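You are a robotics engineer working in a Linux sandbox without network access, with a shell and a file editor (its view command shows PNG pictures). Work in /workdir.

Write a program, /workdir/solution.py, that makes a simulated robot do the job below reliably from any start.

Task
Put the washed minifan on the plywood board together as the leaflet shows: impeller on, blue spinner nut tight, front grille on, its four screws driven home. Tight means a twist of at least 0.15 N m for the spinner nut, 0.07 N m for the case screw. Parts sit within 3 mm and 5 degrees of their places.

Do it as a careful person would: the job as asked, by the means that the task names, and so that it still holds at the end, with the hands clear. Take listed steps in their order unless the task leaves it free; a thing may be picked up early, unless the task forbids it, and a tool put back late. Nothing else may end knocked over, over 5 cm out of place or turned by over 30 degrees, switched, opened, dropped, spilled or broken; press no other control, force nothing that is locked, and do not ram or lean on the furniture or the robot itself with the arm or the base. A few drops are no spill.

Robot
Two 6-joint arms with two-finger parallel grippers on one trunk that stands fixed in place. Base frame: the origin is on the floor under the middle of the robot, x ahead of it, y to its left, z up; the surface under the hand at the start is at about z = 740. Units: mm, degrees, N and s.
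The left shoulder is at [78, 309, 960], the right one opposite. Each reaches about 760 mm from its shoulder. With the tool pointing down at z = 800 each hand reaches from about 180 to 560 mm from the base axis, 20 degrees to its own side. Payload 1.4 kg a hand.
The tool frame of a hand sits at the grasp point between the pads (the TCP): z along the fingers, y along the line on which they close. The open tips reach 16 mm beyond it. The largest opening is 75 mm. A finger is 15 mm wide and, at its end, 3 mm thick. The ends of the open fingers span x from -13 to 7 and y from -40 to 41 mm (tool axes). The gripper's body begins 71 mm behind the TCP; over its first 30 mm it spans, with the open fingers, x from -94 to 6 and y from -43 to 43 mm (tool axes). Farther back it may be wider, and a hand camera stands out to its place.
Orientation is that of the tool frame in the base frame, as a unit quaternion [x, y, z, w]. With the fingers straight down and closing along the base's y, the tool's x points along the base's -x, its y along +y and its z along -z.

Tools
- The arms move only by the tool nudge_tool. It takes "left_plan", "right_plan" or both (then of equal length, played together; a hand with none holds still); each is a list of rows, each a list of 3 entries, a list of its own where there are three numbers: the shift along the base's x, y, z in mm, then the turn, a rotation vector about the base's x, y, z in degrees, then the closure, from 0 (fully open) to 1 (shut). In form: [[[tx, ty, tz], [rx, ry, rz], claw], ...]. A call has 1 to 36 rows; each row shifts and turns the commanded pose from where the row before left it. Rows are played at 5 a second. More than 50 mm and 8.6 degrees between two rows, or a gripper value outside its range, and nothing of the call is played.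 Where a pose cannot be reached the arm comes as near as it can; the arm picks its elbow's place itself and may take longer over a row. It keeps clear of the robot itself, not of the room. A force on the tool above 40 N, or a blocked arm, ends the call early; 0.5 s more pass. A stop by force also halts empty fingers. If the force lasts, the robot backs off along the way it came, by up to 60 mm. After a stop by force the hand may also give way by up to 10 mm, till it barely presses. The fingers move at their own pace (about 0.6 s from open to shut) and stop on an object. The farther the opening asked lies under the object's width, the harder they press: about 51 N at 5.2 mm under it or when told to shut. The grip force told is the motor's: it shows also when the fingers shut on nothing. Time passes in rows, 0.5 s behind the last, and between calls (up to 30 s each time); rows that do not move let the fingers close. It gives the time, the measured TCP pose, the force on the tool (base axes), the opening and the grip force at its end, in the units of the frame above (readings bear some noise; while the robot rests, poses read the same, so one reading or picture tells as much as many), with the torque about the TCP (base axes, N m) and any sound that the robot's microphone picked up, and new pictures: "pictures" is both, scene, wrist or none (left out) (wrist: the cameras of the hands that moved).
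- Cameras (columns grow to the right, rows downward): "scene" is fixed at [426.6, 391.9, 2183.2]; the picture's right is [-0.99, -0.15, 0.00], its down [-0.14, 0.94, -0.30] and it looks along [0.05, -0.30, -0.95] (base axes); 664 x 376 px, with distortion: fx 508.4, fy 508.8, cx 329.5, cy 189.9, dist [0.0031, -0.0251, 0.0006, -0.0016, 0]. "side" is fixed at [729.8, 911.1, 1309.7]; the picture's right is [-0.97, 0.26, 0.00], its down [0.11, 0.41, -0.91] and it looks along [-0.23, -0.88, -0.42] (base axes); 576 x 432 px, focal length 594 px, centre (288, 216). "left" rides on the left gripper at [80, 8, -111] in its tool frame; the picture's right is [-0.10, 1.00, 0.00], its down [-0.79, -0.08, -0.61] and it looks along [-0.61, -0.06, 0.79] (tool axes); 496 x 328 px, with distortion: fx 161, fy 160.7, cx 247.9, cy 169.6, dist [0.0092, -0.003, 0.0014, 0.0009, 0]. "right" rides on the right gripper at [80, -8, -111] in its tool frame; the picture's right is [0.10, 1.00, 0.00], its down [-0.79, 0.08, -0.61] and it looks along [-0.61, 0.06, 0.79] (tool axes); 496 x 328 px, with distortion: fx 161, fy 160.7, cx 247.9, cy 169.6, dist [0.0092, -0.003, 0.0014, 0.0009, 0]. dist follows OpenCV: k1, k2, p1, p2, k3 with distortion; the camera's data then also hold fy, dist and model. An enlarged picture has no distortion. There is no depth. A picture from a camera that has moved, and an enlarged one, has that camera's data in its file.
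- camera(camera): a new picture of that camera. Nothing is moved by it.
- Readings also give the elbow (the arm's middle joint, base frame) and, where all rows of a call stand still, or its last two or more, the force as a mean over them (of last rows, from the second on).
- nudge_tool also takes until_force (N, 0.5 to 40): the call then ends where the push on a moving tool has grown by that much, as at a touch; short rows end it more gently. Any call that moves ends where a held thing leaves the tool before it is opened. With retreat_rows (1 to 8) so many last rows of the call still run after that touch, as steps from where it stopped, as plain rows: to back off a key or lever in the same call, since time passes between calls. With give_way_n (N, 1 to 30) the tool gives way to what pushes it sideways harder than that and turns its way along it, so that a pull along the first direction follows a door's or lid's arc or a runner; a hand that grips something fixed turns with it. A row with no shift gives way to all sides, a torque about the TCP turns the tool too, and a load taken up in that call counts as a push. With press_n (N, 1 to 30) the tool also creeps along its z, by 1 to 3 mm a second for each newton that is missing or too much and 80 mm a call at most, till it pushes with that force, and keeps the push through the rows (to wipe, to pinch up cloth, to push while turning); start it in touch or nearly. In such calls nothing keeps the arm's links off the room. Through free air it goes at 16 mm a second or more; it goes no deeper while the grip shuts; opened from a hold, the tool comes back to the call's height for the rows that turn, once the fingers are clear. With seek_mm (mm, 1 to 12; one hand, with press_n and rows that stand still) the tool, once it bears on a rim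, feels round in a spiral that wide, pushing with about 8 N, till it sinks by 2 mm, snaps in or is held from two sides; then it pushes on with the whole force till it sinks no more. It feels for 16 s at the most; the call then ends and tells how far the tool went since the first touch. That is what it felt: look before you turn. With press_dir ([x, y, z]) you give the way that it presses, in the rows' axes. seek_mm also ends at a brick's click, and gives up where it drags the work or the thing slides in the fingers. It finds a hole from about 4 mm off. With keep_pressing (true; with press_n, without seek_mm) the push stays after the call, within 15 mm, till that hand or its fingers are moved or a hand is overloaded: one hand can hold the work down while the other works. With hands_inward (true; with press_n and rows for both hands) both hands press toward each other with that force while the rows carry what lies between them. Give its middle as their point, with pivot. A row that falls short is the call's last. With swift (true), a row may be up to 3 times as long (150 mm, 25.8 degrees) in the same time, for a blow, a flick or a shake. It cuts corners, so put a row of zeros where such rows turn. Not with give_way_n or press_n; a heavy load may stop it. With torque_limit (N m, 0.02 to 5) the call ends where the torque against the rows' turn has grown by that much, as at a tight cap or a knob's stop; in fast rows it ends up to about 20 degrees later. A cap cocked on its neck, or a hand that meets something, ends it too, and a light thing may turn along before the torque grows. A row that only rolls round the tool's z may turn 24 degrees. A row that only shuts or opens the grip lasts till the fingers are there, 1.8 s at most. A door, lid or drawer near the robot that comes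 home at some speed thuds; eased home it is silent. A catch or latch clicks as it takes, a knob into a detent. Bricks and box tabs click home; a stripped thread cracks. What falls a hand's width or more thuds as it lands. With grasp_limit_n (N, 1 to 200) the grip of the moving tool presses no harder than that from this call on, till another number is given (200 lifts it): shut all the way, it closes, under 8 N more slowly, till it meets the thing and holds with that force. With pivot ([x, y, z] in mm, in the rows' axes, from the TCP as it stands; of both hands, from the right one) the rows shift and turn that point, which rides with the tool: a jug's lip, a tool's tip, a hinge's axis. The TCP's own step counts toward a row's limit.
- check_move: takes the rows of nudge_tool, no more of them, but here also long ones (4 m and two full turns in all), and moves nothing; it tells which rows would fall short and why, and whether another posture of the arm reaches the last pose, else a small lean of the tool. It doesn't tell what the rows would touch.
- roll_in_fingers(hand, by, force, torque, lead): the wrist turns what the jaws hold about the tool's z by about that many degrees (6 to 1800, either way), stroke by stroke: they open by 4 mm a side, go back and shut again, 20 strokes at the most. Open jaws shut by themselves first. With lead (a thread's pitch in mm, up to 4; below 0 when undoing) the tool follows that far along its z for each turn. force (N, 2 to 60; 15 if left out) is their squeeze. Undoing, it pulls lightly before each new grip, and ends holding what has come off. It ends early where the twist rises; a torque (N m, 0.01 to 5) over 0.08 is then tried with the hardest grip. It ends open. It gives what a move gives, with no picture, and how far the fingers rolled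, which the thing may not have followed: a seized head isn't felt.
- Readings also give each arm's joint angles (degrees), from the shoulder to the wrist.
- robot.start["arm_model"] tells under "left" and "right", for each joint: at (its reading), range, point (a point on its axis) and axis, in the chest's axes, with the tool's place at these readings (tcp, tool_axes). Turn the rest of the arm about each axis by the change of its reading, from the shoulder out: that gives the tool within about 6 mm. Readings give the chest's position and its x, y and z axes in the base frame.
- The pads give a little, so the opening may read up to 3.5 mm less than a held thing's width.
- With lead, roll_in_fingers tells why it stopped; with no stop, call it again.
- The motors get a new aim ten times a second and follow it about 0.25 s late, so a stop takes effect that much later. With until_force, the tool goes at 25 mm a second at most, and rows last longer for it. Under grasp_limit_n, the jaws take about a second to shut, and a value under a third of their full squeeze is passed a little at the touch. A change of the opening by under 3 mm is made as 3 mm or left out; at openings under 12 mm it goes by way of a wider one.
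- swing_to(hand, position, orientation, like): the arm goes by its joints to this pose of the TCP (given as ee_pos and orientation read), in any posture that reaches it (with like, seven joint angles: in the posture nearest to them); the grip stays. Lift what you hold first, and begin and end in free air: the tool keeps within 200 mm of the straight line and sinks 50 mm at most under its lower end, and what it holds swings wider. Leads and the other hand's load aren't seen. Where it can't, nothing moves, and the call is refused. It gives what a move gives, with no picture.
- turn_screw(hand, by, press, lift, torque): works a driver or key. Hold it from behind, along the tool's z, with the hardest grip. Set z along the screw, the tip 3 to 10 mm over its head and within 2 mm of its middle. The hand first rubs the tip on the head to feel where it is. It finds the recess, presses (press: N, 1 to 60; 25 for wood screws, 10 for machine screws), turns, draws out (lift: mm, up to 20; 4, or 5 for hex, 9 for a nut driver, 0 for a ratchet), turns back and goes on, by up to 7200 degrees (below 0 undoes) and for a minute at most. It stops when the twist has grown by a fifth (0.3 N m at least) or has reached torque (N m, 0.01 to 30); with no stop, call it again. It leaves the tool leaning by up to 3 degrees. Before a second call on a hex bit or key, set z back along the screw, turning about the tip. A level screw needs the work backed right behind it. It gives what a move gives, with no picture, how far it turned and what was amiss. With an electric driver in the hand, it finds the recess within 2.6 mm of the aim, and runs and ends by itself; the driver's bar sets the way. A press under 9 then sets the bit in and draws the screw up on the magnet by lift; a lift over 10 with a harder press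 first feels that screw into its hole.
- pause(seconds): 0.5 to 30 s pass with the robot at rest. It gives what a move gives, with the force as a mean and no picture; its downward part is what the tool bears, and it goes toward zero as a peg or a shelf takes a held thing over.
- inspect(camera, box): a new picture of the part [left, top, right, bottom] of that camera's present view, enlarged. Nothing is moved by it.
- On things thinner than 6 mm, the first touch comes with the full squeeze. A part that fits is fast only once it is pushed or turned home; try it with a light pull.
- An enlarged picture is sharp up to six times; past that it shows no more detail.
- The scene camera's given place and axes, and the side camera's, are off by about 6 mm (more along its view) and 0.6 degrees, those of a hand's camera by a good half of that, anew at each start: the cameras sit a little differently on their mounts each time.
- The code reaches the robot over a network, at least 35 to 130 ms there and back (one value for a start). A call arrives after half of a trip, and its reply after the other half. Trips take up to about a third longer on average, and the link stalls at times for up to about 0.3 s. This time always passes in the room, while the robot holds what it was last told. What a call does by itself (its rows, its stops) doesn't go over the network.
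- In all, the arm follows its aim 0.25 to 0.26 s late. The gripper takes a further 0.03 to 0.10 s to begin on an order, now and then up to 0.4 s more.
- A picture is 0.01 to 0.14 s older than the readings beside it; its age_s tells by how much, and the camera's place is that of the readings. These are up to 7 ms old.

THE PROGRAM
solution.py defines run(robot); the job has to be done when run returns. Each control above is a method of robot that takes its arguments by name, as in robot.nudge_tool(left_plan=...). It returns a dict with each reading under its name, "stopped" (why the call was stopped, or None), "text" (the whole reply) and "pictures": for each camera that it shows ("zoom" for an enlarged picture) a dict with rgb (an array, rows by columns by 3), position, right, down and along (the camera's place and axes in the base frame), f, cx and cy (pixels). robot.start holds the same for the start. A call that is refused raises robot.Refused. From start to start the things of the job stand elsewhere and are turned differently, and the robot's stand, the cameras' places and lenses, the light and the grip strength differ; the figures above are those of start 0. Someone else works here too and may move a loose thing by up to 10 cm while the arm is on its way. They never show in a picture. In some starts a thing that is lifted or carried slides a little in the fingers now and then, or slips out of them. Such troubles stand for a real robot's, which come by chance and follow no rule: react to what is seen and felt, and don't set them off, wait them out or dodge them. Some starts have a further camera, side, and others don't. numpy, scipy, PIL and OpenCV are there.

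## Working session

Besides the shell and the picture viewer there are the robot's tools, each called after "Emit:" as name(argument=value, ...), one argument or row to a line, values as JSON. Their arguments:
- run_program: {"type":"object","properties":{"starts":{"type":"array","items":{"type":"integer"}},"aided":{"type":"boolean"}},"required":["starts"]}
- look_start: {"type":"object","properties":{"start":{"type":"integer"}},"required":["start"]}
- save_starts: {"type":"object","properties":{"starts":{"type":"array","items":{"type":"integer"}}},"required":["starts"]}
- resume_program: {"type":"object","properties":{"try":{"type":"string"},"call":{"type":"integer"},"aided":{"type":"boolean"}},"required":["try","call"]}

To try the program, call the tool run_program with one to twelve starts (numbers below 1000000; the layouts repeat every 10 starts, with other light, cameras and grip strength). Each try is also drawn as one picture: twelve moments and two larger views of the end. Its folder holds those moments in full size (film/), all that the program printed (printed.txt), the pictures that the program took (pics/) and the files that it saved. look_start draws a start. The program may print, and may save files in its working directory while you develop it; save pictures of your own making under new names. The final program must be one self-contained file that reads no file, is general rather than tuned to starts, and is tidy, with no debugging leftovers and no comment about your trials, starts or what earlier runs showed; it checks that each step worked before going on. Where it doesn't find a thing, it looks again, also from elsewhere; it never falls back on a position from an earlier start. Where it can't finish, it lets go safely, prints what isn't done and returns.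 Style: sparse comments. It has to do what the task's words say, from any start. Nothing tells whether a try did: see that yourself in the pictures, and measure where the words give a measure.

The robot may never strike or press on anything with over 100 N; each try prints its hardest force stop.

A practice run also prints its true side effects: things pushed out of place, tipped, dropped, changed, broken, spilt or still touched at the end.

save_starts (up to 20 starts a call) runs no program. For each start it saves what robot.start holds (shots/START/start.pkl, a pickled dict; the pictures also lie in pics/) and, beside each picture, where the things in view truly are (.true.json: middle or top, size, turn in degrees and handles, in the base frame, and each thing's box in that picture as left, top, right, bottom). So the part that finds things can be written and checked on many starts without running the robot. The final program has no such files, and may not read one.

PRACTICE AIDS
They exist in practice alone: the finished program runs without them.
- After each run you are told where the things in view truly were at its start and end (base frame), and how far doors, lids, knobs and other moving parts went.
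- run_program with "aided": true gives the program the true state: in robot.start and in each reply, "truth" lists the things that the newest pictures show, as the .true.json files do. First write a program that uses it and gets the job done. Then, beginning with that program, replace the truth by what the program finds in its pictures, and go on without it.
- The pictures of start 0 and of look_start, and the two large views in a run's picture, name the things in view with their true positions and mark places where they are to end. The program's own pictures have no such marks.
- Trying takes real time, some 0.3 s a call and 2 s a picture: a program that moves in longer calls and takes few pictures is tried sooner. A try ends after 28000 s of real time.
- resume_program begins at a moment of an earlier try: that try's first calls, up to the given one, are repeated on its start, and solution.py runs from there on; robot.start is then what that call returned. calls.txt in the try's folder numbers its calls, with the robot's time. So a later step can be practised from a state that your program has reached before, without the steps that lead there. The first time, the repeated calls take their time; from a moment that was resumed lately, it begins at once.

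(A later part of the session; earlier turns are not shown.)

```bash
cd /workdir; cat src/e_board.py src/f_loose.py
```

```text
# ---------------------------------------------------------------- the board
# The fan stands at the edge of the arms' reach, so the board is drawn nearer for the work and pushed back after it.

DRIVER_LEAN, DRIVER_REACH, DRIVER_SWING = 70, 157.0, 50
PEG, OFF_TRUNK = HOLDERS[0], 220


def look_from(hand, point, *view):
    view = hand.viewpoint(point, *view)
    if view is not None:
        hand.travel(view, gap=OPEN)
    return view is not None


def sight(hand, tries=6, radius=140):
    """Looks at the fan on the board from where the hand is. Returns its pose as seen, or None."""
    shot = hand.shot(at(hand.board, -25 * Z), radius)
    if hand.load:
        shot.hide(at(hand.pose, hand.load.hull))
    fit = Fit(shot, hand.fan, hand.board, hand.doubt_of(hand.board), tries)
    if fit.score < 0.6 or fit.count < 100:
        return None
    hand.learn(fit.pose, fit.information)
    return fit.pose


def inspect_fan(hand, *views):
    """Sights the fan from the given distances, leans and sides, and from others where that fails."""
    wanted, seen = max(len(views), 1), None
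    for view in (*views, (270, 10, 0), (270, 30, 25), (270, 30, -25), (350, 20, 0)):
        if wanted and look_from(hand, hand.board[:3, 3], *view):
            found = sight(hand, 24, 160)
            if found is None:
                hand.expect_board(hand.board, 40, 10)
            else:
                seen, wanted = found, wanted - 1
    if seen is None:
        raise Failed("the fan is not to be seen")
    return seen


def search_cage(hand, shot):
    level = shift(z=hand.board[2, 3])
    middle = level @ pose(hand.base * (X + Y) + 550 * unit(hand.pose[:3, 2] * (X + Y)))
    ground, best = Ground(shot, middle, -30, 450, 450), None
    for point, share in ground.peaks(ground.yellow(), 90, 4):
        for yaw in (0, 30, 60) if share > 0.2 and (best is None or best.score < 0.72) else ():
            hand.expect_board(middle @ pose(point * (X + Y), rot(Z * yaw)), 25, 10)
            fit = Fit(shot, cage, hand.board, hand.doubt_of(hand.board), 15)
            if fit.count > 150 and (best is None or fit.score > best.score):
                best = fit
    return best if best and best.score > 0.6 else None


def find_board(hand):
    """Finds the cage, and by the grille beside it which way the board lies."""
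    ahead = hand.toward((600, 0, 0))
    for aside, out in ((0, 430), (30, 400), (-30, 400), (0, 300), (60, 350)):
        yaw = ahead + aside
        place = (hand.base + out * rot(Z * yaw)[:, 0]) * (X + Y) + (hand.board[2, 3] + 230) * Z
        hand.travel(pose(place, leaning(yaw, 35)), 200, gap=OPEN)
        shot = hand.shot()
        fit = search_cage(hand, shot)
        if fit is None:
            continue
        ground = Ground(shot, fit.pose, -70, 360, 360)
        ways = [a for a in (0, 90, 180, 270) if abs(wrap(heading(fit.pose[:3, 1]) + a)) < 85]
        shares = [ground.yellow()[np.linalg.norm((ground.points - rot(Z * a) @ (-255 * X))[..., :2], axis=2) < 90].mean()
                  for a in ways]
        if max(shares) > 0.25:
            seen = fit.pose @ spin(ways[np.argmax(shares)])
            hand.expect_board(pose(seen[:3, 3] * (X + Y) + hand.board[2, 3] * Z, rot(Z * heading(seen[:3, 0]))), 60, 10)
            hand.learn(seen, np.linalg.inv(spread(3, 1)))
            return
    raise Failed("the board with the cage was not found")


def calibrate(hand):
    for point in ((40, -130, -87), (200, -20, -87), (-150, -100, -87)):
        place = at(hand.board, point)
        R = leaning(hand.toward(place), 15)
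        hand.travel(hand.raised(pose(place - R @ (hand.mount[:3, 3] + 400 * rot(-Y * 32)[:, 2]), R), 120), gap=OPEN)
        if hand.find_camera():
            return inspect_fan(hand, (270, 30, -30), (270, 30, 30), (380, 45, 0))
    raise Failed(f"the {hand.side} camera does not show the fingers clearly")


def gripping(point, yaw, lean):
    """The pose with the fingers' lowest corners level with the point and their pads over it."""
    R = leaning(yaw, lean)
    return pose(point - min(6 - lean / 8, 4) * rot(Z * yaw)[:, 0] - R @ FINGER_CORNER, R)


def drawn(way):
    """How the board moves, in its own axes, when its peg is drawn this way."""
    turn = np.degrees(np.cross(PEG, way)[2] / (235 ** 2 + PEG[:2] @ PEG[:2]))
    return pose(PEG + way) @ spin(turn) @ pose(-PEG)


def working_room(left, right, way):
    """The degrees that the arms have to spare once the board is drawn this way, less if its end comes near the trunk."""
    board = right.board @ drawn(way)
    heads, knobs = at(board, HOLES + 30 * Z), at(board, [[-250, 0, -20], [0, 0, 60]])
    return min(*(right.room(pose(p + DRIVER_REACH * Z, leaning(right.toward(p) + swing, DRIVER_LEAN)), 24)
                 for p in heads for swing in (-DRIVER_SWING, DRIVER_SWING)),
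               *(right.room(gripping(p + 30 * Z, right.toward(p), 42)) for p in heads),
               *(left.room(pose(p, leaning(left.toward(p), 42))) for p in knobs),
               (at(board, (330, -55, 0))[0] - OFF_TRUNK) / 3)


def peg_grip(hand, start, run):
    """A grip on the peg with which the arm can move it along the run, or None."""
    for aside in (0, 30, -30, 60, -60):
        for lean in (15, 25, 0, 35, 45, -15):
            T = gripping(start, hand.toward(start + run / 2) + aside, lean)
            if hand.clear(T) and hand.can(shift(z=40) @ T, T, pose(run + 15 * unit(run)) @ T, pose(run + 50 * Z) @ T):
                return T
    return None


def grip_peg(hand, run):
    """Takes the board by one of its pegs. False if the arm could not move it along the run."""
    middle = lambda: at(hand.board, HOLDERS.mean(0))
    find = lambda: Fit(hand.shot(middle(), 70), holders, hand.board, hand.doubt_of(hand.board), 12)
    for aside in (0, 30, -30, 0):
        fit = find() if look_from(hand, middle(), 230, 10, aside) else None
        if fit is None or fit.score < 0.6:
            hand.expect_board(hand.board, 40, 10)
            inspect_fan(hand)
            continue
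        start = at(fit.pose, PEG - 12 * Z)
        grip = peg_grip(hand, start, run)
        if grip is None:
            return False
        hand.travel(shift(z=40) @ grip, 0, gap=38)
        fit = find()
        grip = pose((fit.score > 0.5) * (at(fit.pose, PEG - 12 * Z) - start)) @ grip
        hand.move(shift(z=30) @ grip, grip, pace=(8, 4), rest=1)
        hand.settle(grip, within=1.5)
        hand.move(gap=0, rest=1, grasp_limit_n=200)
        if 13 < hand.gap < 21:
            return True
        hand.release(38)
    raise Failed("the board could not be taken by its peg")


def slide_board(hand, way):
    """Slides the board this way in its own axes, or part of it, as hard as it takes, and looks where it has got to."""
    runs = (share * hand.board[:3, :3] @ way * (X + Y) for share in (1, 0.75, 0.5))
    run = next((run for run in runs if grip_peg(hand, run)), None)
    if run is None:
        raise Failed("the board's peg is out of reach")
    before, moved, force = hand.pose, 0 * Z, 6 * unit(run) + 3 * Z
    for _ in range(26):
        goal = moved + min(norm(run - moved), 18) * unit(run - moved)
        hand.move(hand.pushing(pose(goal) @ before, 0 * Z, force), pace=(6, 3))
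        moved = (hand.pose[:3, 3] - before[:3, 3]) * (X + Y)
        force += (goal - moved) / 8 + (norm(run - moved) < 18) * unit(run)
        if hand.gap < 13 or (run - moved) @ unit(run) < 5 or norm(force) > 30:
            break
    doubt = (12, 4) if hand.gap > 13 else (50, 12)
    hand.release(38)
    hand.expect_board(hand.board @ drawn(moved @ hand.board[:3, :3] * (X + Y)), *doubt)
    inspect_fan(hand)


def draw_board(left, right):
    """Finds the board and draws it just as near as the work needs."""
    left.park()
    find_board(right)
    calibrate(right)
    right.homes["board"] = right.board
    ways = [np.array([x, -y, 0.0]) for x in range(-10, 181, 10) for y in range(-20, 111, 10) if x or y]
    for least in (-4, -6, -8, -10):
        if working_room(left, right, 0 * Z) < least:
            way = max(ways, key=lambda way: min(working_room(left, right, way), 3) - norm(way) / 50)
            slide_board(right, way + 3 * unit(way))
    left.expect_board(right.board, 15, 3)


def return_board(hand):
    for play in (12, 12, 16, 20, 25, 30):
        way = (at(inv(hand.board) @ hand.homes.get("board", hand.board), PEG) - PEG) * (X + Y)
        if norm(way) < play:
            return
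        slide_board(hand, way)
    raise Failed("the board does not go back to its place")


# ---------------------------------------------------------------- loose things

class Part:
    """A loose thing.

    Its outline, the ball round it, the height and width of its grip and its outermost points; the patch
    that it makes in a picture, the end of the board where it lies, how it rests there and the turns to try.
    sure holds the scores from which a fit is believed where the part is expected and where it is sought;
    pad is the point of the tool that takes it when it lies.
    """

    def __init__(self, name, model, middle, radius, grip, width, hull,
                 patch=None, side=1, rest=np.eye(4), turns=(0,), sure=(0.52, 0.55), pad=None, opening=None):
        self.name, self.model, self.middle, self.radius, self.hull = name, model, middle * Z, radius, np.array(hull)
        self.grip, self.width, self.opening = grip * Z, width, opening or width + 24
        self.patch, self.side, self.rest, self.turns, self.sure, self.pad = patch, side, rest, turns, sure, pad


def circle(radius):
    return [radius * rot(Z * a)[:, 0] for a in range(0, 360, 30)]


IMPELLER = Part("impeller", impeller, 22, 35, 18, 32, circle(70), (Ground.white, 8500, 10), sure=(0.6, 0.75))
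NUT = Part("spinner nut", nut, 10, 25, 6.5, 27.5, [0 * Z], (Ground.blue, 800, 2), -1)
GRILLE = Part("grille", grille, 13, 140, 19, 42, circle(130), (Ground.yellow, 36000, 14), -1,
              shift(z=6.7), range(0, 90, 10), (0.5, 0.72))
DRIVER = Part("screwdriver", screwdriver, 102, 120, DRIVER_REACH, 34, [0 * Z, 100 * Z, 205 * Z], (Ground.black, 2100, 4), 1,
              pose((-157, 0, 7), rot(Y * 87.5)), (0, 180), (0.57, 0.6), (0, 0, 3))
STANDING_SCREW = Part("screw", screw_in_holder, 4.5, 18, 12.5, 9, [0 * Z], opening=22)
SET_SCREW = Part("screw", head_on_ear, SCREW, 10, 13.5, 9, [0 * Z], sure=(0.45, 0.52), opening=16)
UPRIGHT_SCREW = Part("screw", fallen_screw, 9.5, 20, 12.5, 9, [0 * Z], opening=20)
UPTURNED_SCREW = Part("screw", screw_on_head, 9.5, 20, 6.5, 5, [0 * Z], rest=pose(SCREW * Z, rot(180 * X)), opening=20)
LYING_SCREW = Part("screw", fallen_screw, 9.5, 20, 16.2, 9, [0 * Z, SCREW * Z], (Ground.pale, 100, 14), 1,
                   pose((-10.8, 0, 2.4), rot(Y * 81.6)), (0, 180), (0.52, 0.57), (2.5, 0, 12.5), 20)
LOOKOUTS = (200, -20), (100, -130), (280, 60), (0, 100), (-150, -100), (-250, 60)


def look(hand, part, guess, doubt, tries=3, strict=False):
    """The part's pose as the hand sees it near the guess, or None."""
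    radius = part.radius + 2.5 * np.sqrt(doubt[0, 0])
    fit = Fit(hand.shot(at(guess, part.middle), radius), part.model, guess, doubt, tries)
    return fit.pose if fit.score > part.sure[strict] and fit.count > 25 else None


def patches(hand, part, spot):
    """Where round the spot the part may lie, and which way, in the board's frame. Places on the board come first."""
    mask, area, bridge = part.patch
    shot = hand.shot(spot, 160) if area < 500 else hand.shot()
    for centre, radius in zip([0 * Z, *HOLES], (102, 29, 29, 29, 29)):
        shot.hide(at(hand.board, [centre + p + z * Z for p in circle(radius) for z in (15, -40)]))
    ground = Ground(shot, hand.board, at(part.rest, part.middle)[2] - RIM_HEIGHT, 450, 280)
    found = []
    for point, way in list(ground.blobs(mask(ground), area, bridge))[:3]:
        lower = BOARD * (abs(point[:2]) > BOARD_SIZE / 2).any()
        x, y, _ = shot.on_plane(shot.pixel(at(hand.board, point)), hand.board, point[2] - lower)
        found.append(shift(x, y, -RIM_HEIGHT - lower) @ spin(way))
    return sorted(found, key=lambda T: -T[2, 3])


def search(hand, part, *forms):
    """Looks over the board and the table for the part, then from close by whether it is there in any of its forms."""
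    doubt = lambda form: carried(spread(*2 * [min(form.radius / 3, 12)], 2, 0.6, 0.6, 12 if len(form.turns) > 1 else 0.1), form.rest)
    for x, y in LOOKOUTS:
        spot = at(hand.board, (part.side * x, y, -RIM_HEIGHT))
        for place in patches(hand, part, spot) if look_from(hand, spot, 380, 5) else ():
            point = at(hand.board @ place, at(part.rest, part.middle) * Z)
            if not look_from(hand, point, 280, 5):
                continue
            shot = hand.shot(point, 1.2 * part.radius + 30)
            fits = [Fit(shot, form.model, hand.board @ place @ spin(a) @ form.rest, doubt(form), 9)
                    for form in (part, *forms) for a in form.turns]
            fit = max(fits, key=lambda fit: fit.score)
            if fit.score > part.sure[1] and fit.count > 30:
                return fit.pose
    raise Failed(f"the {part.name} was not found")


def least_lean(hand, points, swings=(0,)):
    """The most upright lean at which the hand reaches all the points at ease, also when swung round them."""
    reaches = lambda lean: all(hand.room(gripping(p, hand.toward(p) + a, lean), 24) > 4 for p in points for a in swings)
    return next((lean for lean in range(10, 48, 2) if reaches(lean)), 48)


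def comes_down(hand, grip):
    """Whether the hand can come down to the grip, with its fingertips off the pegs."""
    tips = at(inv(hand.board) @ grip, [(0, -11, 16), (0, 11, 16)])
    off_pegs = np.linalg.norm(tips[:, None] - HOLDERS + 12 * Z, axis=2).min() > 15
    return off_pegs and hand.clear(grip) and hand.can(shift(z=35) @ grip, grip)


def upright_grip(hand, part, seen, place, swings=(0,), least=0):
    """A way to take the standing part, as a function of its pose, with which it can be stood at the place."""
    point = at(seen, part.grip)
    least = max(least, least_lean(hand, [point + 35 * Z]), least_lean(hand, [place + part.grip + z * Z for z in (0, 30)], swings))
    for lean in range(least, 50, 7):
        for aside in sorted(range(-90, 91, 15), key=abs):
            yaw = hand.toward(point) + aside
            if off_trunk(gripping(point, yaw, lean)) > 35 and comes_down(hand, gripping(point, yaw, lean)):
                return lambda T: gripping(at(T, part.grip), yaw, lean)
    return None


def holds(hand, part):
    return abs(hand.gap + 1.5 - part.width) < 3.5


def take(hand, part, seen, grip, force=35):
    """Takes the part up from about where it was seen. True if it is then the hand's load."""
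    hand.travel(shift(z=35) @ grip(seen), gap=part.opening)
    closer = look(hand, part, seen, carried(spread(5, 5, 0.5 if part is SET_SCREW else 2.5, 0.5, 0.5, 1), part.rest))
    if closer is None and part not in (SET_SCREW, UPRIGHT_SCREW, LYING_SCREW):  # from here a stray screw may be hidden
        return False
    seen = seen if closer is None else closer
    hand.move(shift(z=20) @ grip(seen), pace=(7, 4))
    hand.lower(grip(seen))
    if norm(offset(hand.pose, grip(seen))[:3]) > 12:
        return False
    for _ in range(2):
        hand.settle(grip(seen), within=0.8)
        before, closer = grip(seen), look(hand, part, seen, carried(spread(1.5, 0.4), part.rest))
        seen = seen if closer is None else closer
        if norm(offset(before, grip(seen))[:3]) < 1.5:
            break
    held, source = inv(hand.pose) @ seen, inv(hand.board) @ seen
    held[1, 3] -= at(held, part.grip)[1]
    hand.move(gap=0, rest=1, grasp_limit_n=force)
    if holds(hand, part):
        hand.homes.setdefault(part.name, source)
        if not hand.move(shift(z=25) @ hand.pose, pace=(5, 4)) and holds(hand, part):
            hand.load = Load(hand, part, held, source)
            return True
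    hand.move(gap=part.opening, rest=1)
    return False


class Load:
    """A part in a hand, to be brought upright over a spot of the fan. Heights are those of its origin over that spot."""

    def __init__(self, hand, part, held, source, spot=0 * Z):
        self.hand, self.part, self.held, self.source = hand, part, held, source
        self.spot, self.frame, self.yaw = spot, hand.board, hand.toward(at(hand.board, spot))

    @property
    def hull(self):
        return at(self.held, self.part.hull)

    def goal(self, z, swing=0, aside=0 * Z):
        T = self.frame @ pose(self.spot + aside + z * Z)
        now = heading(np.cross((T @ inv(self.held))[:3, 1], Z))
        turn = self.yaw + swing - now
        return T @ spin(turn - wrap(turn, 90) if self.part is GRILLE else turn) @ inv(self.held)

    def place(self):
        return at(inv(self.frame) @ self.hand.pose, self.held[:3, 3]) - self.spot

    def swing(self):
        return wrap(heading(np.cross(self.hand.pose[:3, 1], Z)) - self.yaw)

    def ahead(self, swing):
        return rot(Z * (self.yaw + swing)) @ X @ self.frame[:3, :3]

    def sight_fan(self):
        seen = sight(self.hand)
        self.frame = self.hand.board if seen is None else seen

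    def in_hand(self):
        """Looks how the part sits in the fingers. False if it is not there."""
        for doubt, tries in ((spread(1, 1.5), 3), (spread(5, 5), 18)) if holds(self.hand, self.part) else ():
            seen = look(self.hand, self.part, self.hand.pose @ self.held, carried(doubt, pose(-self.part.grip)), tries)
            if seen is not None:
                self.held = inv(self.hand.pose) @ seen
                return True
        return False

    def set_on(self, hover, above, passed, seat, swing=0):
        """Lowers the part toward its seat till it has passed a height, anew where it catches. False if it does not."""
        hand, ahead = self.hand, self.ahead(swing)
        hand.travel(self.goal(hover, swing), -RIM_HEIGHT)
        swing = self.swing()
        for step in (0, 0, -1.5, 1.5, -3, 3):
            if not self.in_hand():
                break
            self.sight_fan()
            hand.settle(self.goal(above, swing, step * ahead), self.held[:3, 3])
            hand.move(self.goal(seat - 4, swing, step * ahead), pace=(2, 2), rest=1)
            if self.place()[2] > seat + 0.5:
                hand.move(*(self.goal(seat - 4, swing, step * ahead + p) for p in circle(2.5) + [0 * Z]), rest=1)
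            if self.place()[2] < passed:
                return holds(hand, self.part)
            hand.move(self.goal(hover, swing), pace=(5, 4))
        return False

    def draw_tight(self, turn, twist):
        """Turns on in small steps till the wrist feels the twist. False if the stroke ends before that."""
        last = 0
        for swing in np.arange(self.swing() - 1, -DRIVER_SWING, -5):
            turn(swing, rest=2)
            if last + self.hand.twist > 2 * twist:
                return True
            last = self.hand.twist
        return False

    def let_go(self):
        self.hand.release(self.part.opening)

    def laying(self, place):
        return place @ inv(self.held)

    def lay(self, place=None):
        """Lays the part down at a pose on the board, or where it was taken."""
        hand, place = self.hand, self.source if place is None else place

        def goal(z):
            T = self.laying(place)
            return hand.board @ shift(z=z + max(1 - RIM_HEIGHT - at(T, 16 * Z)[2], 0)) @ T

        if hand.gap > 2 and not hand.travel(goal(35), -RIM_HEIGHT):
            self.in_hand()
            hand.settle(goal(12), within=1)
            hand.lower(goal(-2))
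        self.let_go()


def empty(hand):
    if hand.load:
        hand.load.lay()


def lying_grip(part, turn, lean):
    """A grip on a lying part, as a function of its pose. With turn 180 its tip is on the camera's side."""
    return lambda T: pose(at(T, part.grip), leaning(heading(-T[:3, 2]) + turn, lean)) @ pose(np.negative(part.pad))


def free_places(hand, part, grip, near):
    """Poses in which the part lies free on the board and the grip reaches it, the least turned first."""
    places = [shift(x, y, -RIM_HEIGHT) @ spin(a) @ pose(-at(part.rest, part.middle) * X) @ part.rest
              for x in range(200, 280, 15) for y in range(-15, 61, 15) for a in range(0, 360, 10)]
    for place in sorted(places, key=lambda T: between(T[:3, 2], near[:3, 2]) + 0.2 * norm(T[:2, 3] - near[:2, 3])):
        p = at(place, np.linspace(part.hull[0], part.hull[-1], 12))[:, :2]
        free = (abs(p) < BOARD_SIZE / 2 - 5).all() and np.hypot(*p.T).min() > 140
        if free and np.linalg.norm(p[:, None] - HOLDERS[:, :2], axis=2).min() > 55:
            T = grip(hand.board @ place)
            easy = min(hand.room(T), hand.room(shift(z=35) @ T)) > 16 and all(hand.clear(pose(d) @ T) for d in circle(10))
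            if easy and comes_down(hand, T):
                yield place


def move_lying(hand, part, seen, places):
    """Moves a lying part to the first of the places to which a grip leads."""
    grips = [lying_grip(part, turn + slant, lean)
             for slant in ((0,) if part is DRIVER else (0, 30, -30)) for lean in (0, 20, -10, 35, -20, 45) for turn in (0, 180)]
    grips = sorted((grip for grip in grips if comes_down(hand, grip(seen))), key=lambda grip: off_trunk(grip(seen)) < 30)
    for place in places if grips else ():
        for grip in (grip for grip in grips if comes_down(hand, grip(hand.board @ place))):
            if take(hand, part, seen, grip):
                hand.load.lay(place)
            return
    raise Failed(f"the {part.name} lies out of reach")


def take_lying(hand, part, seen, grip):
    """Takes a lying part firmly by this grip, or else lays it handier for that. True if it is the hand's load."""
    if hand.room(grip(seen)) > 5 and comes_down(hand, grip(seen)):
        return take(hand, part, seen, grip, 200)
    move_lying(hand, part, seen, free_places(hand, part, grip, inv(hand.board) @ seen))
    return False
```

```bash
cd /workdir; cat src/g_fan.py src/h_screws.py src/i_drive.py src/j_run.py
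```

```text
# ---------------------------------------------------------------- impeller, nut and grille

IMPELLER_SEAT, NUT_START, NUT_SEAT, NUT_PITCH, NUT_TWIST = -41, -5.5, -11, 1.0, 0.3


def pick(hand, part, swings=(0,), seen=None):
    """Takes the part from where it was seen or is found, so that it can be put on the fan."""
    for _ in range(4):
        seen = search(hand, part) if seen is None else seen
        grip = upright_grip(hand, part, seen, hand.board[:3, 3], swings)
        if grip is None:
            raise Failed(f"the {part.name} lies out of reach")
        if take(hand, part, seen, grip):
            return hand.load
        seen = None
    raise Failed(f"the {part.name} could not be picked up")


def on_shaft(hand, part, seat):
    """The part's pose on the shaft, or None, and whether it is down on its seat."""
    for aside in (0, 30, -30):
        seated = inspect_fan(hand, (230, 25, aside)) @ shift(z=seat)
        seen = look(hand, part, seated, spread(0.4, 0.4, 6, 0.5, 0.5, 0.1), 6)
        if seen is not None and norm(offset(seated, seen)[:3]) < 4:
            return seen, True
    return seen, False


def put_impeller(hand):
    seen = None
    for _ in range(4):
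        load, seen = pick(hand, IMPELLER, seen=seen), None
        if not load.set_on(25, 4, -6, -8):
            load.lay()
            continue
        hand.move(load.goal(IMPELLER_SEAT - 5), pace=(3, 2), rest=1)
        load.let_go()
        seen, seated = on_shaft(hand, IMPELLER, IMPELLER_SEAT)
        if seated:
            return hand.park()
    raise Failed("the impeller does not go onto its shaft")


def arc(step, start, end, pose_at):
    return [pose_at(a) for a in np.linspace(start, end, int(np.ceil(abs(end - start) / step)) + 1)[1:]]


def run_nut_down(load):
    """Turns the nut on by quarter turns. True once it is tight."""
    hand, top = load.hand, min(load.place()[2], NUT_START + 1)
    for stroke in range(45):
        z = top - min(stroke * NUT_PITCH / 4, NUT_START - NUT_SEAT + 1)
        turn = lambda end, **how: hand.move(*arc(7.6, load.swing(), end, lambda a: load.goal(z - 3, a)), **how)
        if (turn(-45, torque_limit=0.15) or hand.twist > 0.15) and load.draw_tight(turn, NUT_TWIST):
            return True
        hand.move(load.goal(z - 0.5, load.swing()), gap=38, rest=1)
        hand.move(*arc(15, load.swing(), 45, lambda a: load.goal(z - 0.5, a)), pace=(50, 20), swift=True)
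        hand.catch_up(0.4)
        hand.move(load.goal(z - 0.5, 45), gap=0, rest=1, grasp_limit_n=45)
        if not holds(hand, NUT):
            break
    return False


def put_nut(hand):
    calibrate(hand)
    for _ in range(4):
        load = pick(hand, NUT, (-45, 45))
        if not load.set_on(12, 4, -3.5, NUT_START, 45):
            load.lay()
            continue
        hand.load = None
        try:
            tight = run_nut_down(load)
        finally:
            load.let_go()
        seen, seated = on_shaft(hand, NUT, NUT_SEAT)
        if tight and seated:
            return
        if seen is not None:
            raise Failed("the spinner nut does not come tight on the impeller")
    raise Failed("the spinner nut does not go onto the shaft")


def on_cage(hand):
    """The grille's pose on the cage, or None, and whether it sits there with its ears over the bosses."""
    for aside in (0, 30, -30):
        turns = sorted(range(-42, 48, 6), key=abs) if look_from(hand, hand.board[:3, 3], 270, 25, aside) else ()
        looks = (look(hand, GRILLE, hand.board @ spin(a), spread(4, 2), 18, strict=True) for a in turns)
        seen = next((T for T in looks if T is not None), None)
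        if seen is not None and (abs(offset(hand.board, seen)) < (4, 4, 3.5, 1.5, 1.5, 1.5)).all():
            return seen, True
    return seen, False


def put_grille(hand, other):
    seen = None
    for _ in range(4):
        load, seen = pick(hand, GRILLE, seen=seen), None
        if not load.set_on(32, 10, 3, 0):
            load.lay(hand.homes[GRILLE.name])
            inspect_fan(hand)
            continue
        load.let_go()
        seen, seated = on_cage(hand)
        if seated:
            hand.fan = other.fan = grille
            return hand.park()
    raise Failed("the grille does not sit on the cage")


# ---------------------------------------------------------------- the screws

HEAD_LOOSE, HEAD_HOME = 14.3, 10.0
FRONT_VIEWS = (400, 30, 30, 35), (400, 30, 20, 35), (400, 30, 40, 35)
SIDE_VIEWS = (420, 30, -40, 45), (440, 30, -30, 45), (420, 30, -50, 40)
LOW_VIEWS = (340, 40, -35, 40), (360, 40, -20, 35)


def crossing(rays, points, pull=0):
    """The point nearest to the lines through the points along the rays, if a weight may pull it toward zero."""
    across = [np.eye(3) - np.outer(ray, ray) for ray in rays]
    return np.linalg.solve(sum(across) + pull, sum(P @ p for P, p in zip(across, points)))


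class Guided(Load):
    """A load whose tip is brought to one of the holes under the eye of the other hand."""

    def __init__(self, hand, eye, part, hole, height):
        super().__init__(hand, part, hand.load.held, hand.load.source, hole + height * Z)
        self.eye, self.hole, self.seen = eye, hole, eye.board

    def tip(self):
        return inv(self.frame) @ self.hand.pose @ self.held

    def sight_from(self, views):
        """What sight_tip finds from the first of the views that shows the tip."""
        for view in views:
            if holds(self.hand, self.part) and look_from(self.eye, at(self.eye.board, self.hole + 40 * Z), *view):
                seen = sight(self.eye)
                self.seen = self.eye.board if seen is None else seen
                found = self.sight_tip()
                if found:
                    return found
        raise Failed(f"the {self.part.name}'s tip is not to be seen over the hole")

    def correct(self, rays, places, deviations, axis=None):
        """Takes in the lines on which the tip was seen, given how far off it may be ahead, aside and up. Returns how far it was."""
        ahead, tip = self.ahead(self.swing()), self.tip()
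        pull = np.array([ahead, np.cross(Z, ahead), Z]).T * 0.6 / deviations
        way = crossing(rays, [place - self.place() for place in places], pull @ pull.T)
        tilt = 0 * Z if axis is None else np.degrees(np.cross(tip[:3, 2], axis))
        self.held = inv(self.hand.pose) @ self.frame @ pose(tip[:3, 3] + way, rot(tilt) @ tip[:3, :3])
        return norm(way)


class Insertion(Guided):
    """A screw on its way into its hole."""

    def __init__(self, hand, eye, hole):
        super().__init__(hand, eye, UPRIGHT_SCREW, hole, HEAD_LOOSE - SCREW)
        along_pads = spin(heading(self.held[1, :3]) - 90)
        self.held, self.source = self.held @ along_pads, self.source @ along_pads
        self.ear = pose(hole, rot(Z * heading(hole)))

    def find_tip(self, hand, fan):
        """A hand's ray to the tip and the screw's pose, in the fan's frame as the ear under the screw gives it."""
        shot = hand.shot(at(fan @ self.tip(), 3 * Z), 21)
        shot.hide_gripper(fan @ inv(self.frame) @ self.hand.pose, self.hand.gap)
        tip = Fit(shot, screw_over_ear, fan @ self.tip(), carried(spread(3, 1.2, 2, 1, 6, 0.1), shift(z=-15)), 9)
        shot.hide(at(tip.pose, [p + z * Z for p in circle(3.2) for z in (0.5, SCREW)]))
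        under = Fit(shot, ear, fan @ self.ear, spread(1.5, 0.1), 3)
        if tip.score < 0.6 or under.score < 0.55 or tip.count < 12:
            return None
        tip, camera = (self.ear @ inv(under.pose) @ T for T in (tip.pose, shot.camera))
        return unit(tip[:3, 3] - camera[:3, 3]), tip

    def sight_tip(self):
        return self.find_tip(self.eye, self.seen)

    def hover(self, swing, watched):
        """Brings the tip over the hole. It comes from above each time, so that the joints lag as they will on the way in."""
        for _ in range(5):
            self.hand.move(*(self.goal(z, swing) for z in (20.5, 17.5, 15.5, 14.5)))
            if not watched:
                self.sight_fan()
            sights = [watched and self.sight_tip() or self.sight_from(LOW_VIEWS + SIDE_VIEWS), self.find_tip(self.hand, self.frame)]
            rays, tips = zip(*filter(None, sights))
            askew = between(tips[0][:3, 2], self.tip()[:3, 2]) > 6
            self.correct(rays, [T[:3, 3] - self.spot for T in tips], (4, 1.5, 3), tips[0][:3, 2] if askew else None)
            self.hand.catch_up(0.7)
            if norm(self.place()[:2]) < 0.7 and not askew:
                return
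            watched = True

    def feel_in(self, swing):
        """Draws the tip to and fro across the hole under a light push."""
        star = [circle(3)[k] for k in (0, 6, 8, 2, 4, 10)] + [0 * Z]
        pushed = [self.hand.pushing(self.goal(-1.5, swing, p), self.held[:3, 3], -3 * Z) for p in star]
        self.hand.move(*pushed, self.goal(-1.5, swing), pace=(3, 2), rest=1)

    def set_in(self):
        """True once the tip has sunk into the thread's mouth, past the top of the boss."""
        hand, swings = self.hand, sorted(range(-45, 76, 15), key=abs)
        swing = next((a for a in swings if comes_down(hand, self.goal(0, a))), None)
        if swing is None or hand.travel(self.goal(25, swing), -RIM_HEIGHT):
            return False
        for attempt, passed in enumerate((0.9, 1.0, 1.1, 1.3, 1.5)):
            self.hover(swing, attempt > 0)
            hand.move(self.goal(-2, swing), pace=(2, 2), rest=1)
            if self.place()[2] > 0:
                self.feel_in(swing)
            if self.place()[2] < passed:
                return holds(hand, self.part)
        return False


def farthest_first(hand, points):
    return sorted(map(tuple, points), key=lambda p: -norm(at(hand.board, p) - hand.base))


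def take_standing(hand, part, seen, hole):
    grip = upright_grip(hand, part, seen, at(hand.board, hole), least=26)
    return grip is not None and take(hand, part, seen, grip, 200)


def tip_over(hand, seen):
    """Pushes a screw that stands on its head over with a fingertip, toward the free part of the board."""
    grip = upright_grip(hand, UPTURNED_SCREW, seen, seen[:3, 3])
    if grip is not None:
        around = grip(seen)
        side = np.sign(at(inv(around) @ hand.board, (*LOOKOUTS[0], -RIM_HEIGHT))[1])
        hand.travel(shift(z=35) @ around, gap=UPTURNED_SCREW.opening)
        hand.lower(around)
        hand.move(around @ shift(y=19 * side), pace=(3, 4), rest=1)


def fetch_screw(hand, holders, hole):
    """Takes a screw from the next holder that has one, or else one that has fallen."""
    for holder in islice(holders, 2 * len(HOLDERS)):
        if take_standing(hand, STANDING_SCREW, hand.board @ pose(holder + (STANDING - SCREW) * Z), hole):
            return
    for _ in range(8):
        seen = search(hand, LYING_SCREW, UPRIGHT_SCREW, UPTURNED_SCREW)
        if seen[2, 2] < -0.7:
            tip_over(hand, seen)
        elif seen[2, 2] > 0.7:
            take_standing(hand, UPRIGHT_SCREW, seen, hole)
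        else:
            take_lying(hand, LYING_SCREW, seen, lying_grip(LYING_SCREW, 180, -18))
        if hand.load:
            return
    raise Failed("a fallen screw could not be picked up")


def stand_screw(hand, eye, hole):
    """Stands the held screw in the hole, or puts it back. True if it went in."""
    hand.load = Insertion(hand, eye, hole)
    try:
        went_in = hand.load.set_in()
    except Failed:
        went_in = False
    if went_in:
        hand.release(13.5)
    eye.park()
    if not went_in:
        hand.load.lay()
    return went_in


def find_heads(hand):
    """For each hole, where a head stands at it in the fan's frame, as seen from several sides, or None."""
    lines = {tuple(hole): [] for hole in HOLES}
    for view, aside in enumerate((-40, 0, 40, 20, -20)):
        if view > 2 and min(map(len, lines.values())) > 1:
            break
        fan = inspect_fan(hand, (310, 25 if aside else 5, aside))
        for hole, found in lines.items():
            guess = fan @ pose(hole + (HEAD_LOOSE - SCREW) * Z)
            seen = look(hand, SET_SCREW, guess, spread(2.5, 2.5, 2, 0.5, 0.5, 0.1), 6, strict=True)
            if seen is not None:
                top, eye = at(inv(fan), [at(seen, SCREW * Z), at(hand.pose, hand.mount[:3, 3])])
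                found.append((unit(top - eye), top))
    proud = lambda found: len(found) > 1 and crossing(*zip(*found))[2] > HEAD_HOME
    return {hole: np.mean(found, 0)[1] if proud(found) else None for hole, found in lines.items()}


def put_screw(hand, eye, hole, holders):
    for _ in range(4):
        fetch_screw(hand, holders, hole)
        if stand_screw(hand, eye, hole):
            return


def reset_screw(hand, eye, hole, top):
    """Takes a screw that has missed the thread, by where the top of its head is, and stands it in the hole anew."""
    if take_standing(hand, SET_SCREW, hand.board @ pose(top - SCREW * Z), hole):
        stand_screw(hand, eye, hole)


def put_screws(hand, eye):
    inspect_fan(hand)
    holders, wrong = cycle(farthest_first(hand, HOLDERS)), dict.fromkeys(map(tuple, HOLES))
    for play in (2.6, 2.8, 3.0, 3.5):
        for hole in farthest_first(hand, wrong):
            with suppress(Failed):
                if wrong[hole] is None:
                    put_screw(hand, eye, np.array(hole), holders)
                else:
                    reset_screw(hand, eye, np.array(hole), wrong[hole])
            empty(hand)
        wrong = {hole: top for hole, top in find_heads(hand).items() if top is None or norm(top - hole - HEAD_LOOSE * Z) > play}
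        if not wrong:
            return
    raise Failed(f"{len(wrong)} of the screws could not be stood in the holes")


# ---------------------------------------------------------------- driving
# The wrist cannot stand over the long driver, so the hand holds it from the side and swings round the screw.

HOVER, SCREW_PITCH, PUSH, SCREW_TWIST = 4.5, 0.7, 10, 0.22
STEPS = np.array([-45, -15, 15, 45])
DRIVING_GRIP = lying_grip(DRIVER, 180, DRIVER_LEAN - 90)


class Drive(Guided):
    """The screwdriver at work on one screw. Heights are the tip's over the head."""

    def __init__(self, hand, eye, hole, height):
        super().__init__(hand, eye, DRIVER, hole, height)
        self.leads, self.top = np.full(len(STEPS), -0.5), self.spot.copy()

    def sight_tip(self):
        """From where the eye is: its ray, the top of the screw's head and the driver's pose, in the fan's frame."""
        shot = self.eye.shot(at(self.seen, self.hole + 60 * Z), 60)
        for wider in (1, 3):
            doubt = carried(wider ** 2 * spread(4, 4, 3, 2, 2, 0.1), shift(z=-DRIVER_REACH))
            tip = Fit(shot, driver_tip, self.seen @ self.tip(), doubt, 18 * wider)
            if tip.score > 0.58:
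                break
        shot.hide(at(tip.pose, [p + z * Z for p in circle(3.5) for z in (2, 40)]))
        top = Fit(shot, head_on_ear, self.seen @ pose(self.spot - SCREW * Z), spread(1.5, 1.5, 2, 0.5, 0.5, 0.1), 6)
        if top.score < 0.48 or tip.score < 0.55:
            return None
        top, tip, camera = (inv(self.seen) @ T for T in (top.pose, tip.pose, shot.camera))
        return unit(tip[:3, 3] - camera[:3, 3]), at(top, SCREW * Z), tip

    def aim(self):
        """Measures from two sides how the driver stands over the screw, and where the top of its head is."""
        rays, tops, tips = zip(self.sight_from(FRONT_VIEWS), self.sight_from(SIDE_VIEWS))
        axis = unit(np.cross(*(np.cross(ray, T[:3, 2]) for ray, T in zip(rays, tips))))
        self.correct(rays, [T[:3, 3] - top for T, top in zip(tips, tops)], 20, axis * np.sign(axis[2]))
        self.top = crossing(rays, tops)

    def shifted(self):
        """Whether the driver has swung or slid so far in the fingers that it needs a new grip."""
        return (abs(offset(DRIVER.rest, DRIVING_GRIP(DRIVER.rest) @ self.held)[:3]) > (25, 25, 13)).any()

    def laying(self, place):
        """The wrist leans no farther than it did to take the driver, and the board swings that back in the fingers."""
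        T = DRIVING_GRIP(place)
        T = pose(at(place, DRIVER.grip) - at(T @ self.held, DRIVER.grip)) @ T
        return min(T, super().laying(place), key=lambda T: T[2, 2])

    def descent(self):
        return [self.goal(HOVER + z, 45) for z in (5, 2, 0.5, 0)]

    def hover(self):
        """Brings the tip over the recess: the arm tells its height, and one picture the rest. False if that won't do."""
        for _ in range(4):
            ray, top, tip = self.sight_tip() or self.sight_from(SIDE_VIEWS)
            if self.correct([ray], [tip[:3, 3] - top], (2, 1, 0.3)) > 3.5:
                break
            self.hand.catch_up(0.6)
            if norm(self.place()[:2]) < 1.4:
                return True
            self.hand.move(self.goal(HOVER + 5, 45), *self.descent())
        return False

    def pressed(self, T, share):
        return self.hand.pushing(T, self.held[:3, 3], -share * PUSH * Z)

    def seated(self, swing, share=1.0):
        lead = np.interp(swing, STEPS, self.leads) * unit(self.ahead(swing) - Z)
        return self.pressed(self.goal(-3 * share, swing, share * lead), share)

    def ease(self):
        """Learns from the tipping moment in the fingers how far to lead the tip, so that it is pushed straight down."""
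        tipping = self.hand.moment @ self.hand.pose[:3, 1] + 0.03
        self.leads = np.clip(self.leads - 3 * tipping * (STEPS < self.swing() + 25), -7, 4)

    def land(self):
        """Sets the tip into the recess and presses on it. Returns how high it then stands."""
        self.hand.move(self.goal(2, 45), self.goal(0, 45), *(self.seated(45, share) for share in (0.1, 0.4, 1)))
        return self.place()[2]

    def turn(self, end, **how):
        self.hand.move(*arc(8, self.swing(), end, self.seated), pace=(30, 8.5), **how)
        self.ease()

    def stroke(self):
        """A quarter turn in steps. True if the screw has come tight."""
        self.ease()
        for end in STEPS[-2::-1]:
            self.turn(end)
            if self.hand.twist > 0.13:
                return self.draw_tight(self.turn, SCREW_TWIST)
        return False

    def lift(self, *onward):
        """Draws the tip out of the recess and swings back."""
        swing, place = self.swing(), self.place()
        out = self.pressed(self.goal(0, swing, place), 0.4), self.goal(2, swing, place), self.goal(5, swing, place * (X + Y))
        self.hand.move(*out, *arc(19, swing - 1, 45, lambda a: self.goal(12, a)), *onward, pace=(50, 20), swift=True)

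    def strokes(self, count):
        """Turns the screw on for as long as the tip lands as deep as before. True once it is tight."""
        self.hand.catch_up(1)
        self.hand.move(self.goal(12, 45), *self.descent(), grasp_limit_n=200)
        lowest, highest = -6.5, 1
        for left in reversed(range(count)):
            if not self.hover():
                break
            z = self.land()
            landed = lowest < z < highest
            tight = landed and self.stroke()
            self.spot[2] = max(self.spot[2] - landed * SCREW_PITCH / 4, HEAD_HOME)
            if tight or not landed or not left:
                self.lift()
                return tight
            lowest, highest = z - 1.8, z + 1.3
            self.lift(*self.descent())
        self.hand.move(self.goal(12, 45))
        return False

    def idles(self):
        """Whether the screw has been turned and turned without going down."""
        return self.spot[2] <= HEAD_HOME and self.top[2] > HEAD_LOOSE - 0.5

    def run_down(self):
        """Drives the screw, with the driver measured anew every few strokes. True once it is tight and home."""
        self.hand.travel(self.goal(18, 45), -RIM_HEIGHT)
        self.aim()
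        tight = 0
        for _ in range(14):
            tight = tight + 1 if self.strokes(8) else 0
            self.aim()
            if tight and self.top[2] < HEAD_HOME + 1.4 * tight:
                return True
            if tight > 1 or self.shifted() or self.idles():
                break
        return False


def fetch_driver(hand):
    if not any(take_lying(hand, DRIVER, search(hand, DRIVER), DRIVING_GRIP) for _ in range(6)):
        raise Failed("the screwdriver could not be picked up")


def drive_screw(hand, eye, hole):
    """Drives one screw, with a new grip on the driver where the old one fails. A screw that does not bite is set anew."""
    height = HEAD_LOOSE
    for _ in range(7):
        if not hand.load:
            fetch_driver(hand)
        hand.load = drive = Drive(hand, eye, hole, height)
        with suppress(Failed):
            if drive.run_down():
                return eye.park()
        eye.park()
        drive.lay()
        height = drive.spot[2]
        if drive.idles():
            height = HEAD_LOOSE
            reset_screw(hand, eye, hole, drive.top)
    raise Failed("a screw does not go home")


def drive_screws(hand, eye):
    for hole in HOLES[[2, 0, 3, 1]]:
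        drive_screw(hand, eye, hole)


def return_driver(hand):
    """Lays the screwdriver where it was first taken from."""
    home = hand.homes.get(DRIVER.name)
    for _ in range(4):
        if home is None:
            return
        seen = search(hand, DRIVER)
        miss = inv(hand.board @ home) @ seen
        if norm(at(miss, DRIVER.middle) - DRIVER.middle) < 18 and between(miss[:3, 2], Z) < 12:
            return
        move_lying(hand, DRIVER, seen, [home])
    raise Failed("the screwdriver is not back in its place")


# ---------------------------------------------------------------- the job

def restore_board(hand):
    """The screwdriver goes back first, unless its place is out of reach till the board is back."""
    with suppress(Failed):
        return_driver(hand)
    empty(hand)
    return_board(hand)


def run(robot):
    left, right = Hand(robot, "left"), Hand(robot, "right")
    work = [("board in reach", draw_board, left, right), ("impeller on", put_impeller, right),
            ("spinner nut tight", put_nut, left), ("grille on", put_grille, left, right),
            ("screws in", put_screws, right, left), ("screws driven home", drive_screws, right, left)]
    clearing = [("left hand empty", empty, left), ("left hand clear", left.park), ("right hand empty", empty, right),
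                ("board back", restore_board, right), ("screwdriver back", return_driver, right), ("right hand clear", right.park)]

    def succeeds(name, step, *hands):
        try:
            step(*hands)
        except (Failed, robot.Refused) as trouble:
            print(f"Not done: {name} ({trouble}).")
            return False
        print(f"Done: {name}.")
        return True

    while work and succeeds(*work.pop(0)):
        pass
    for name, *_ in work:
        print(f"Not done: {name}.")
    for step in clearing:
        succeeds(*step)
```

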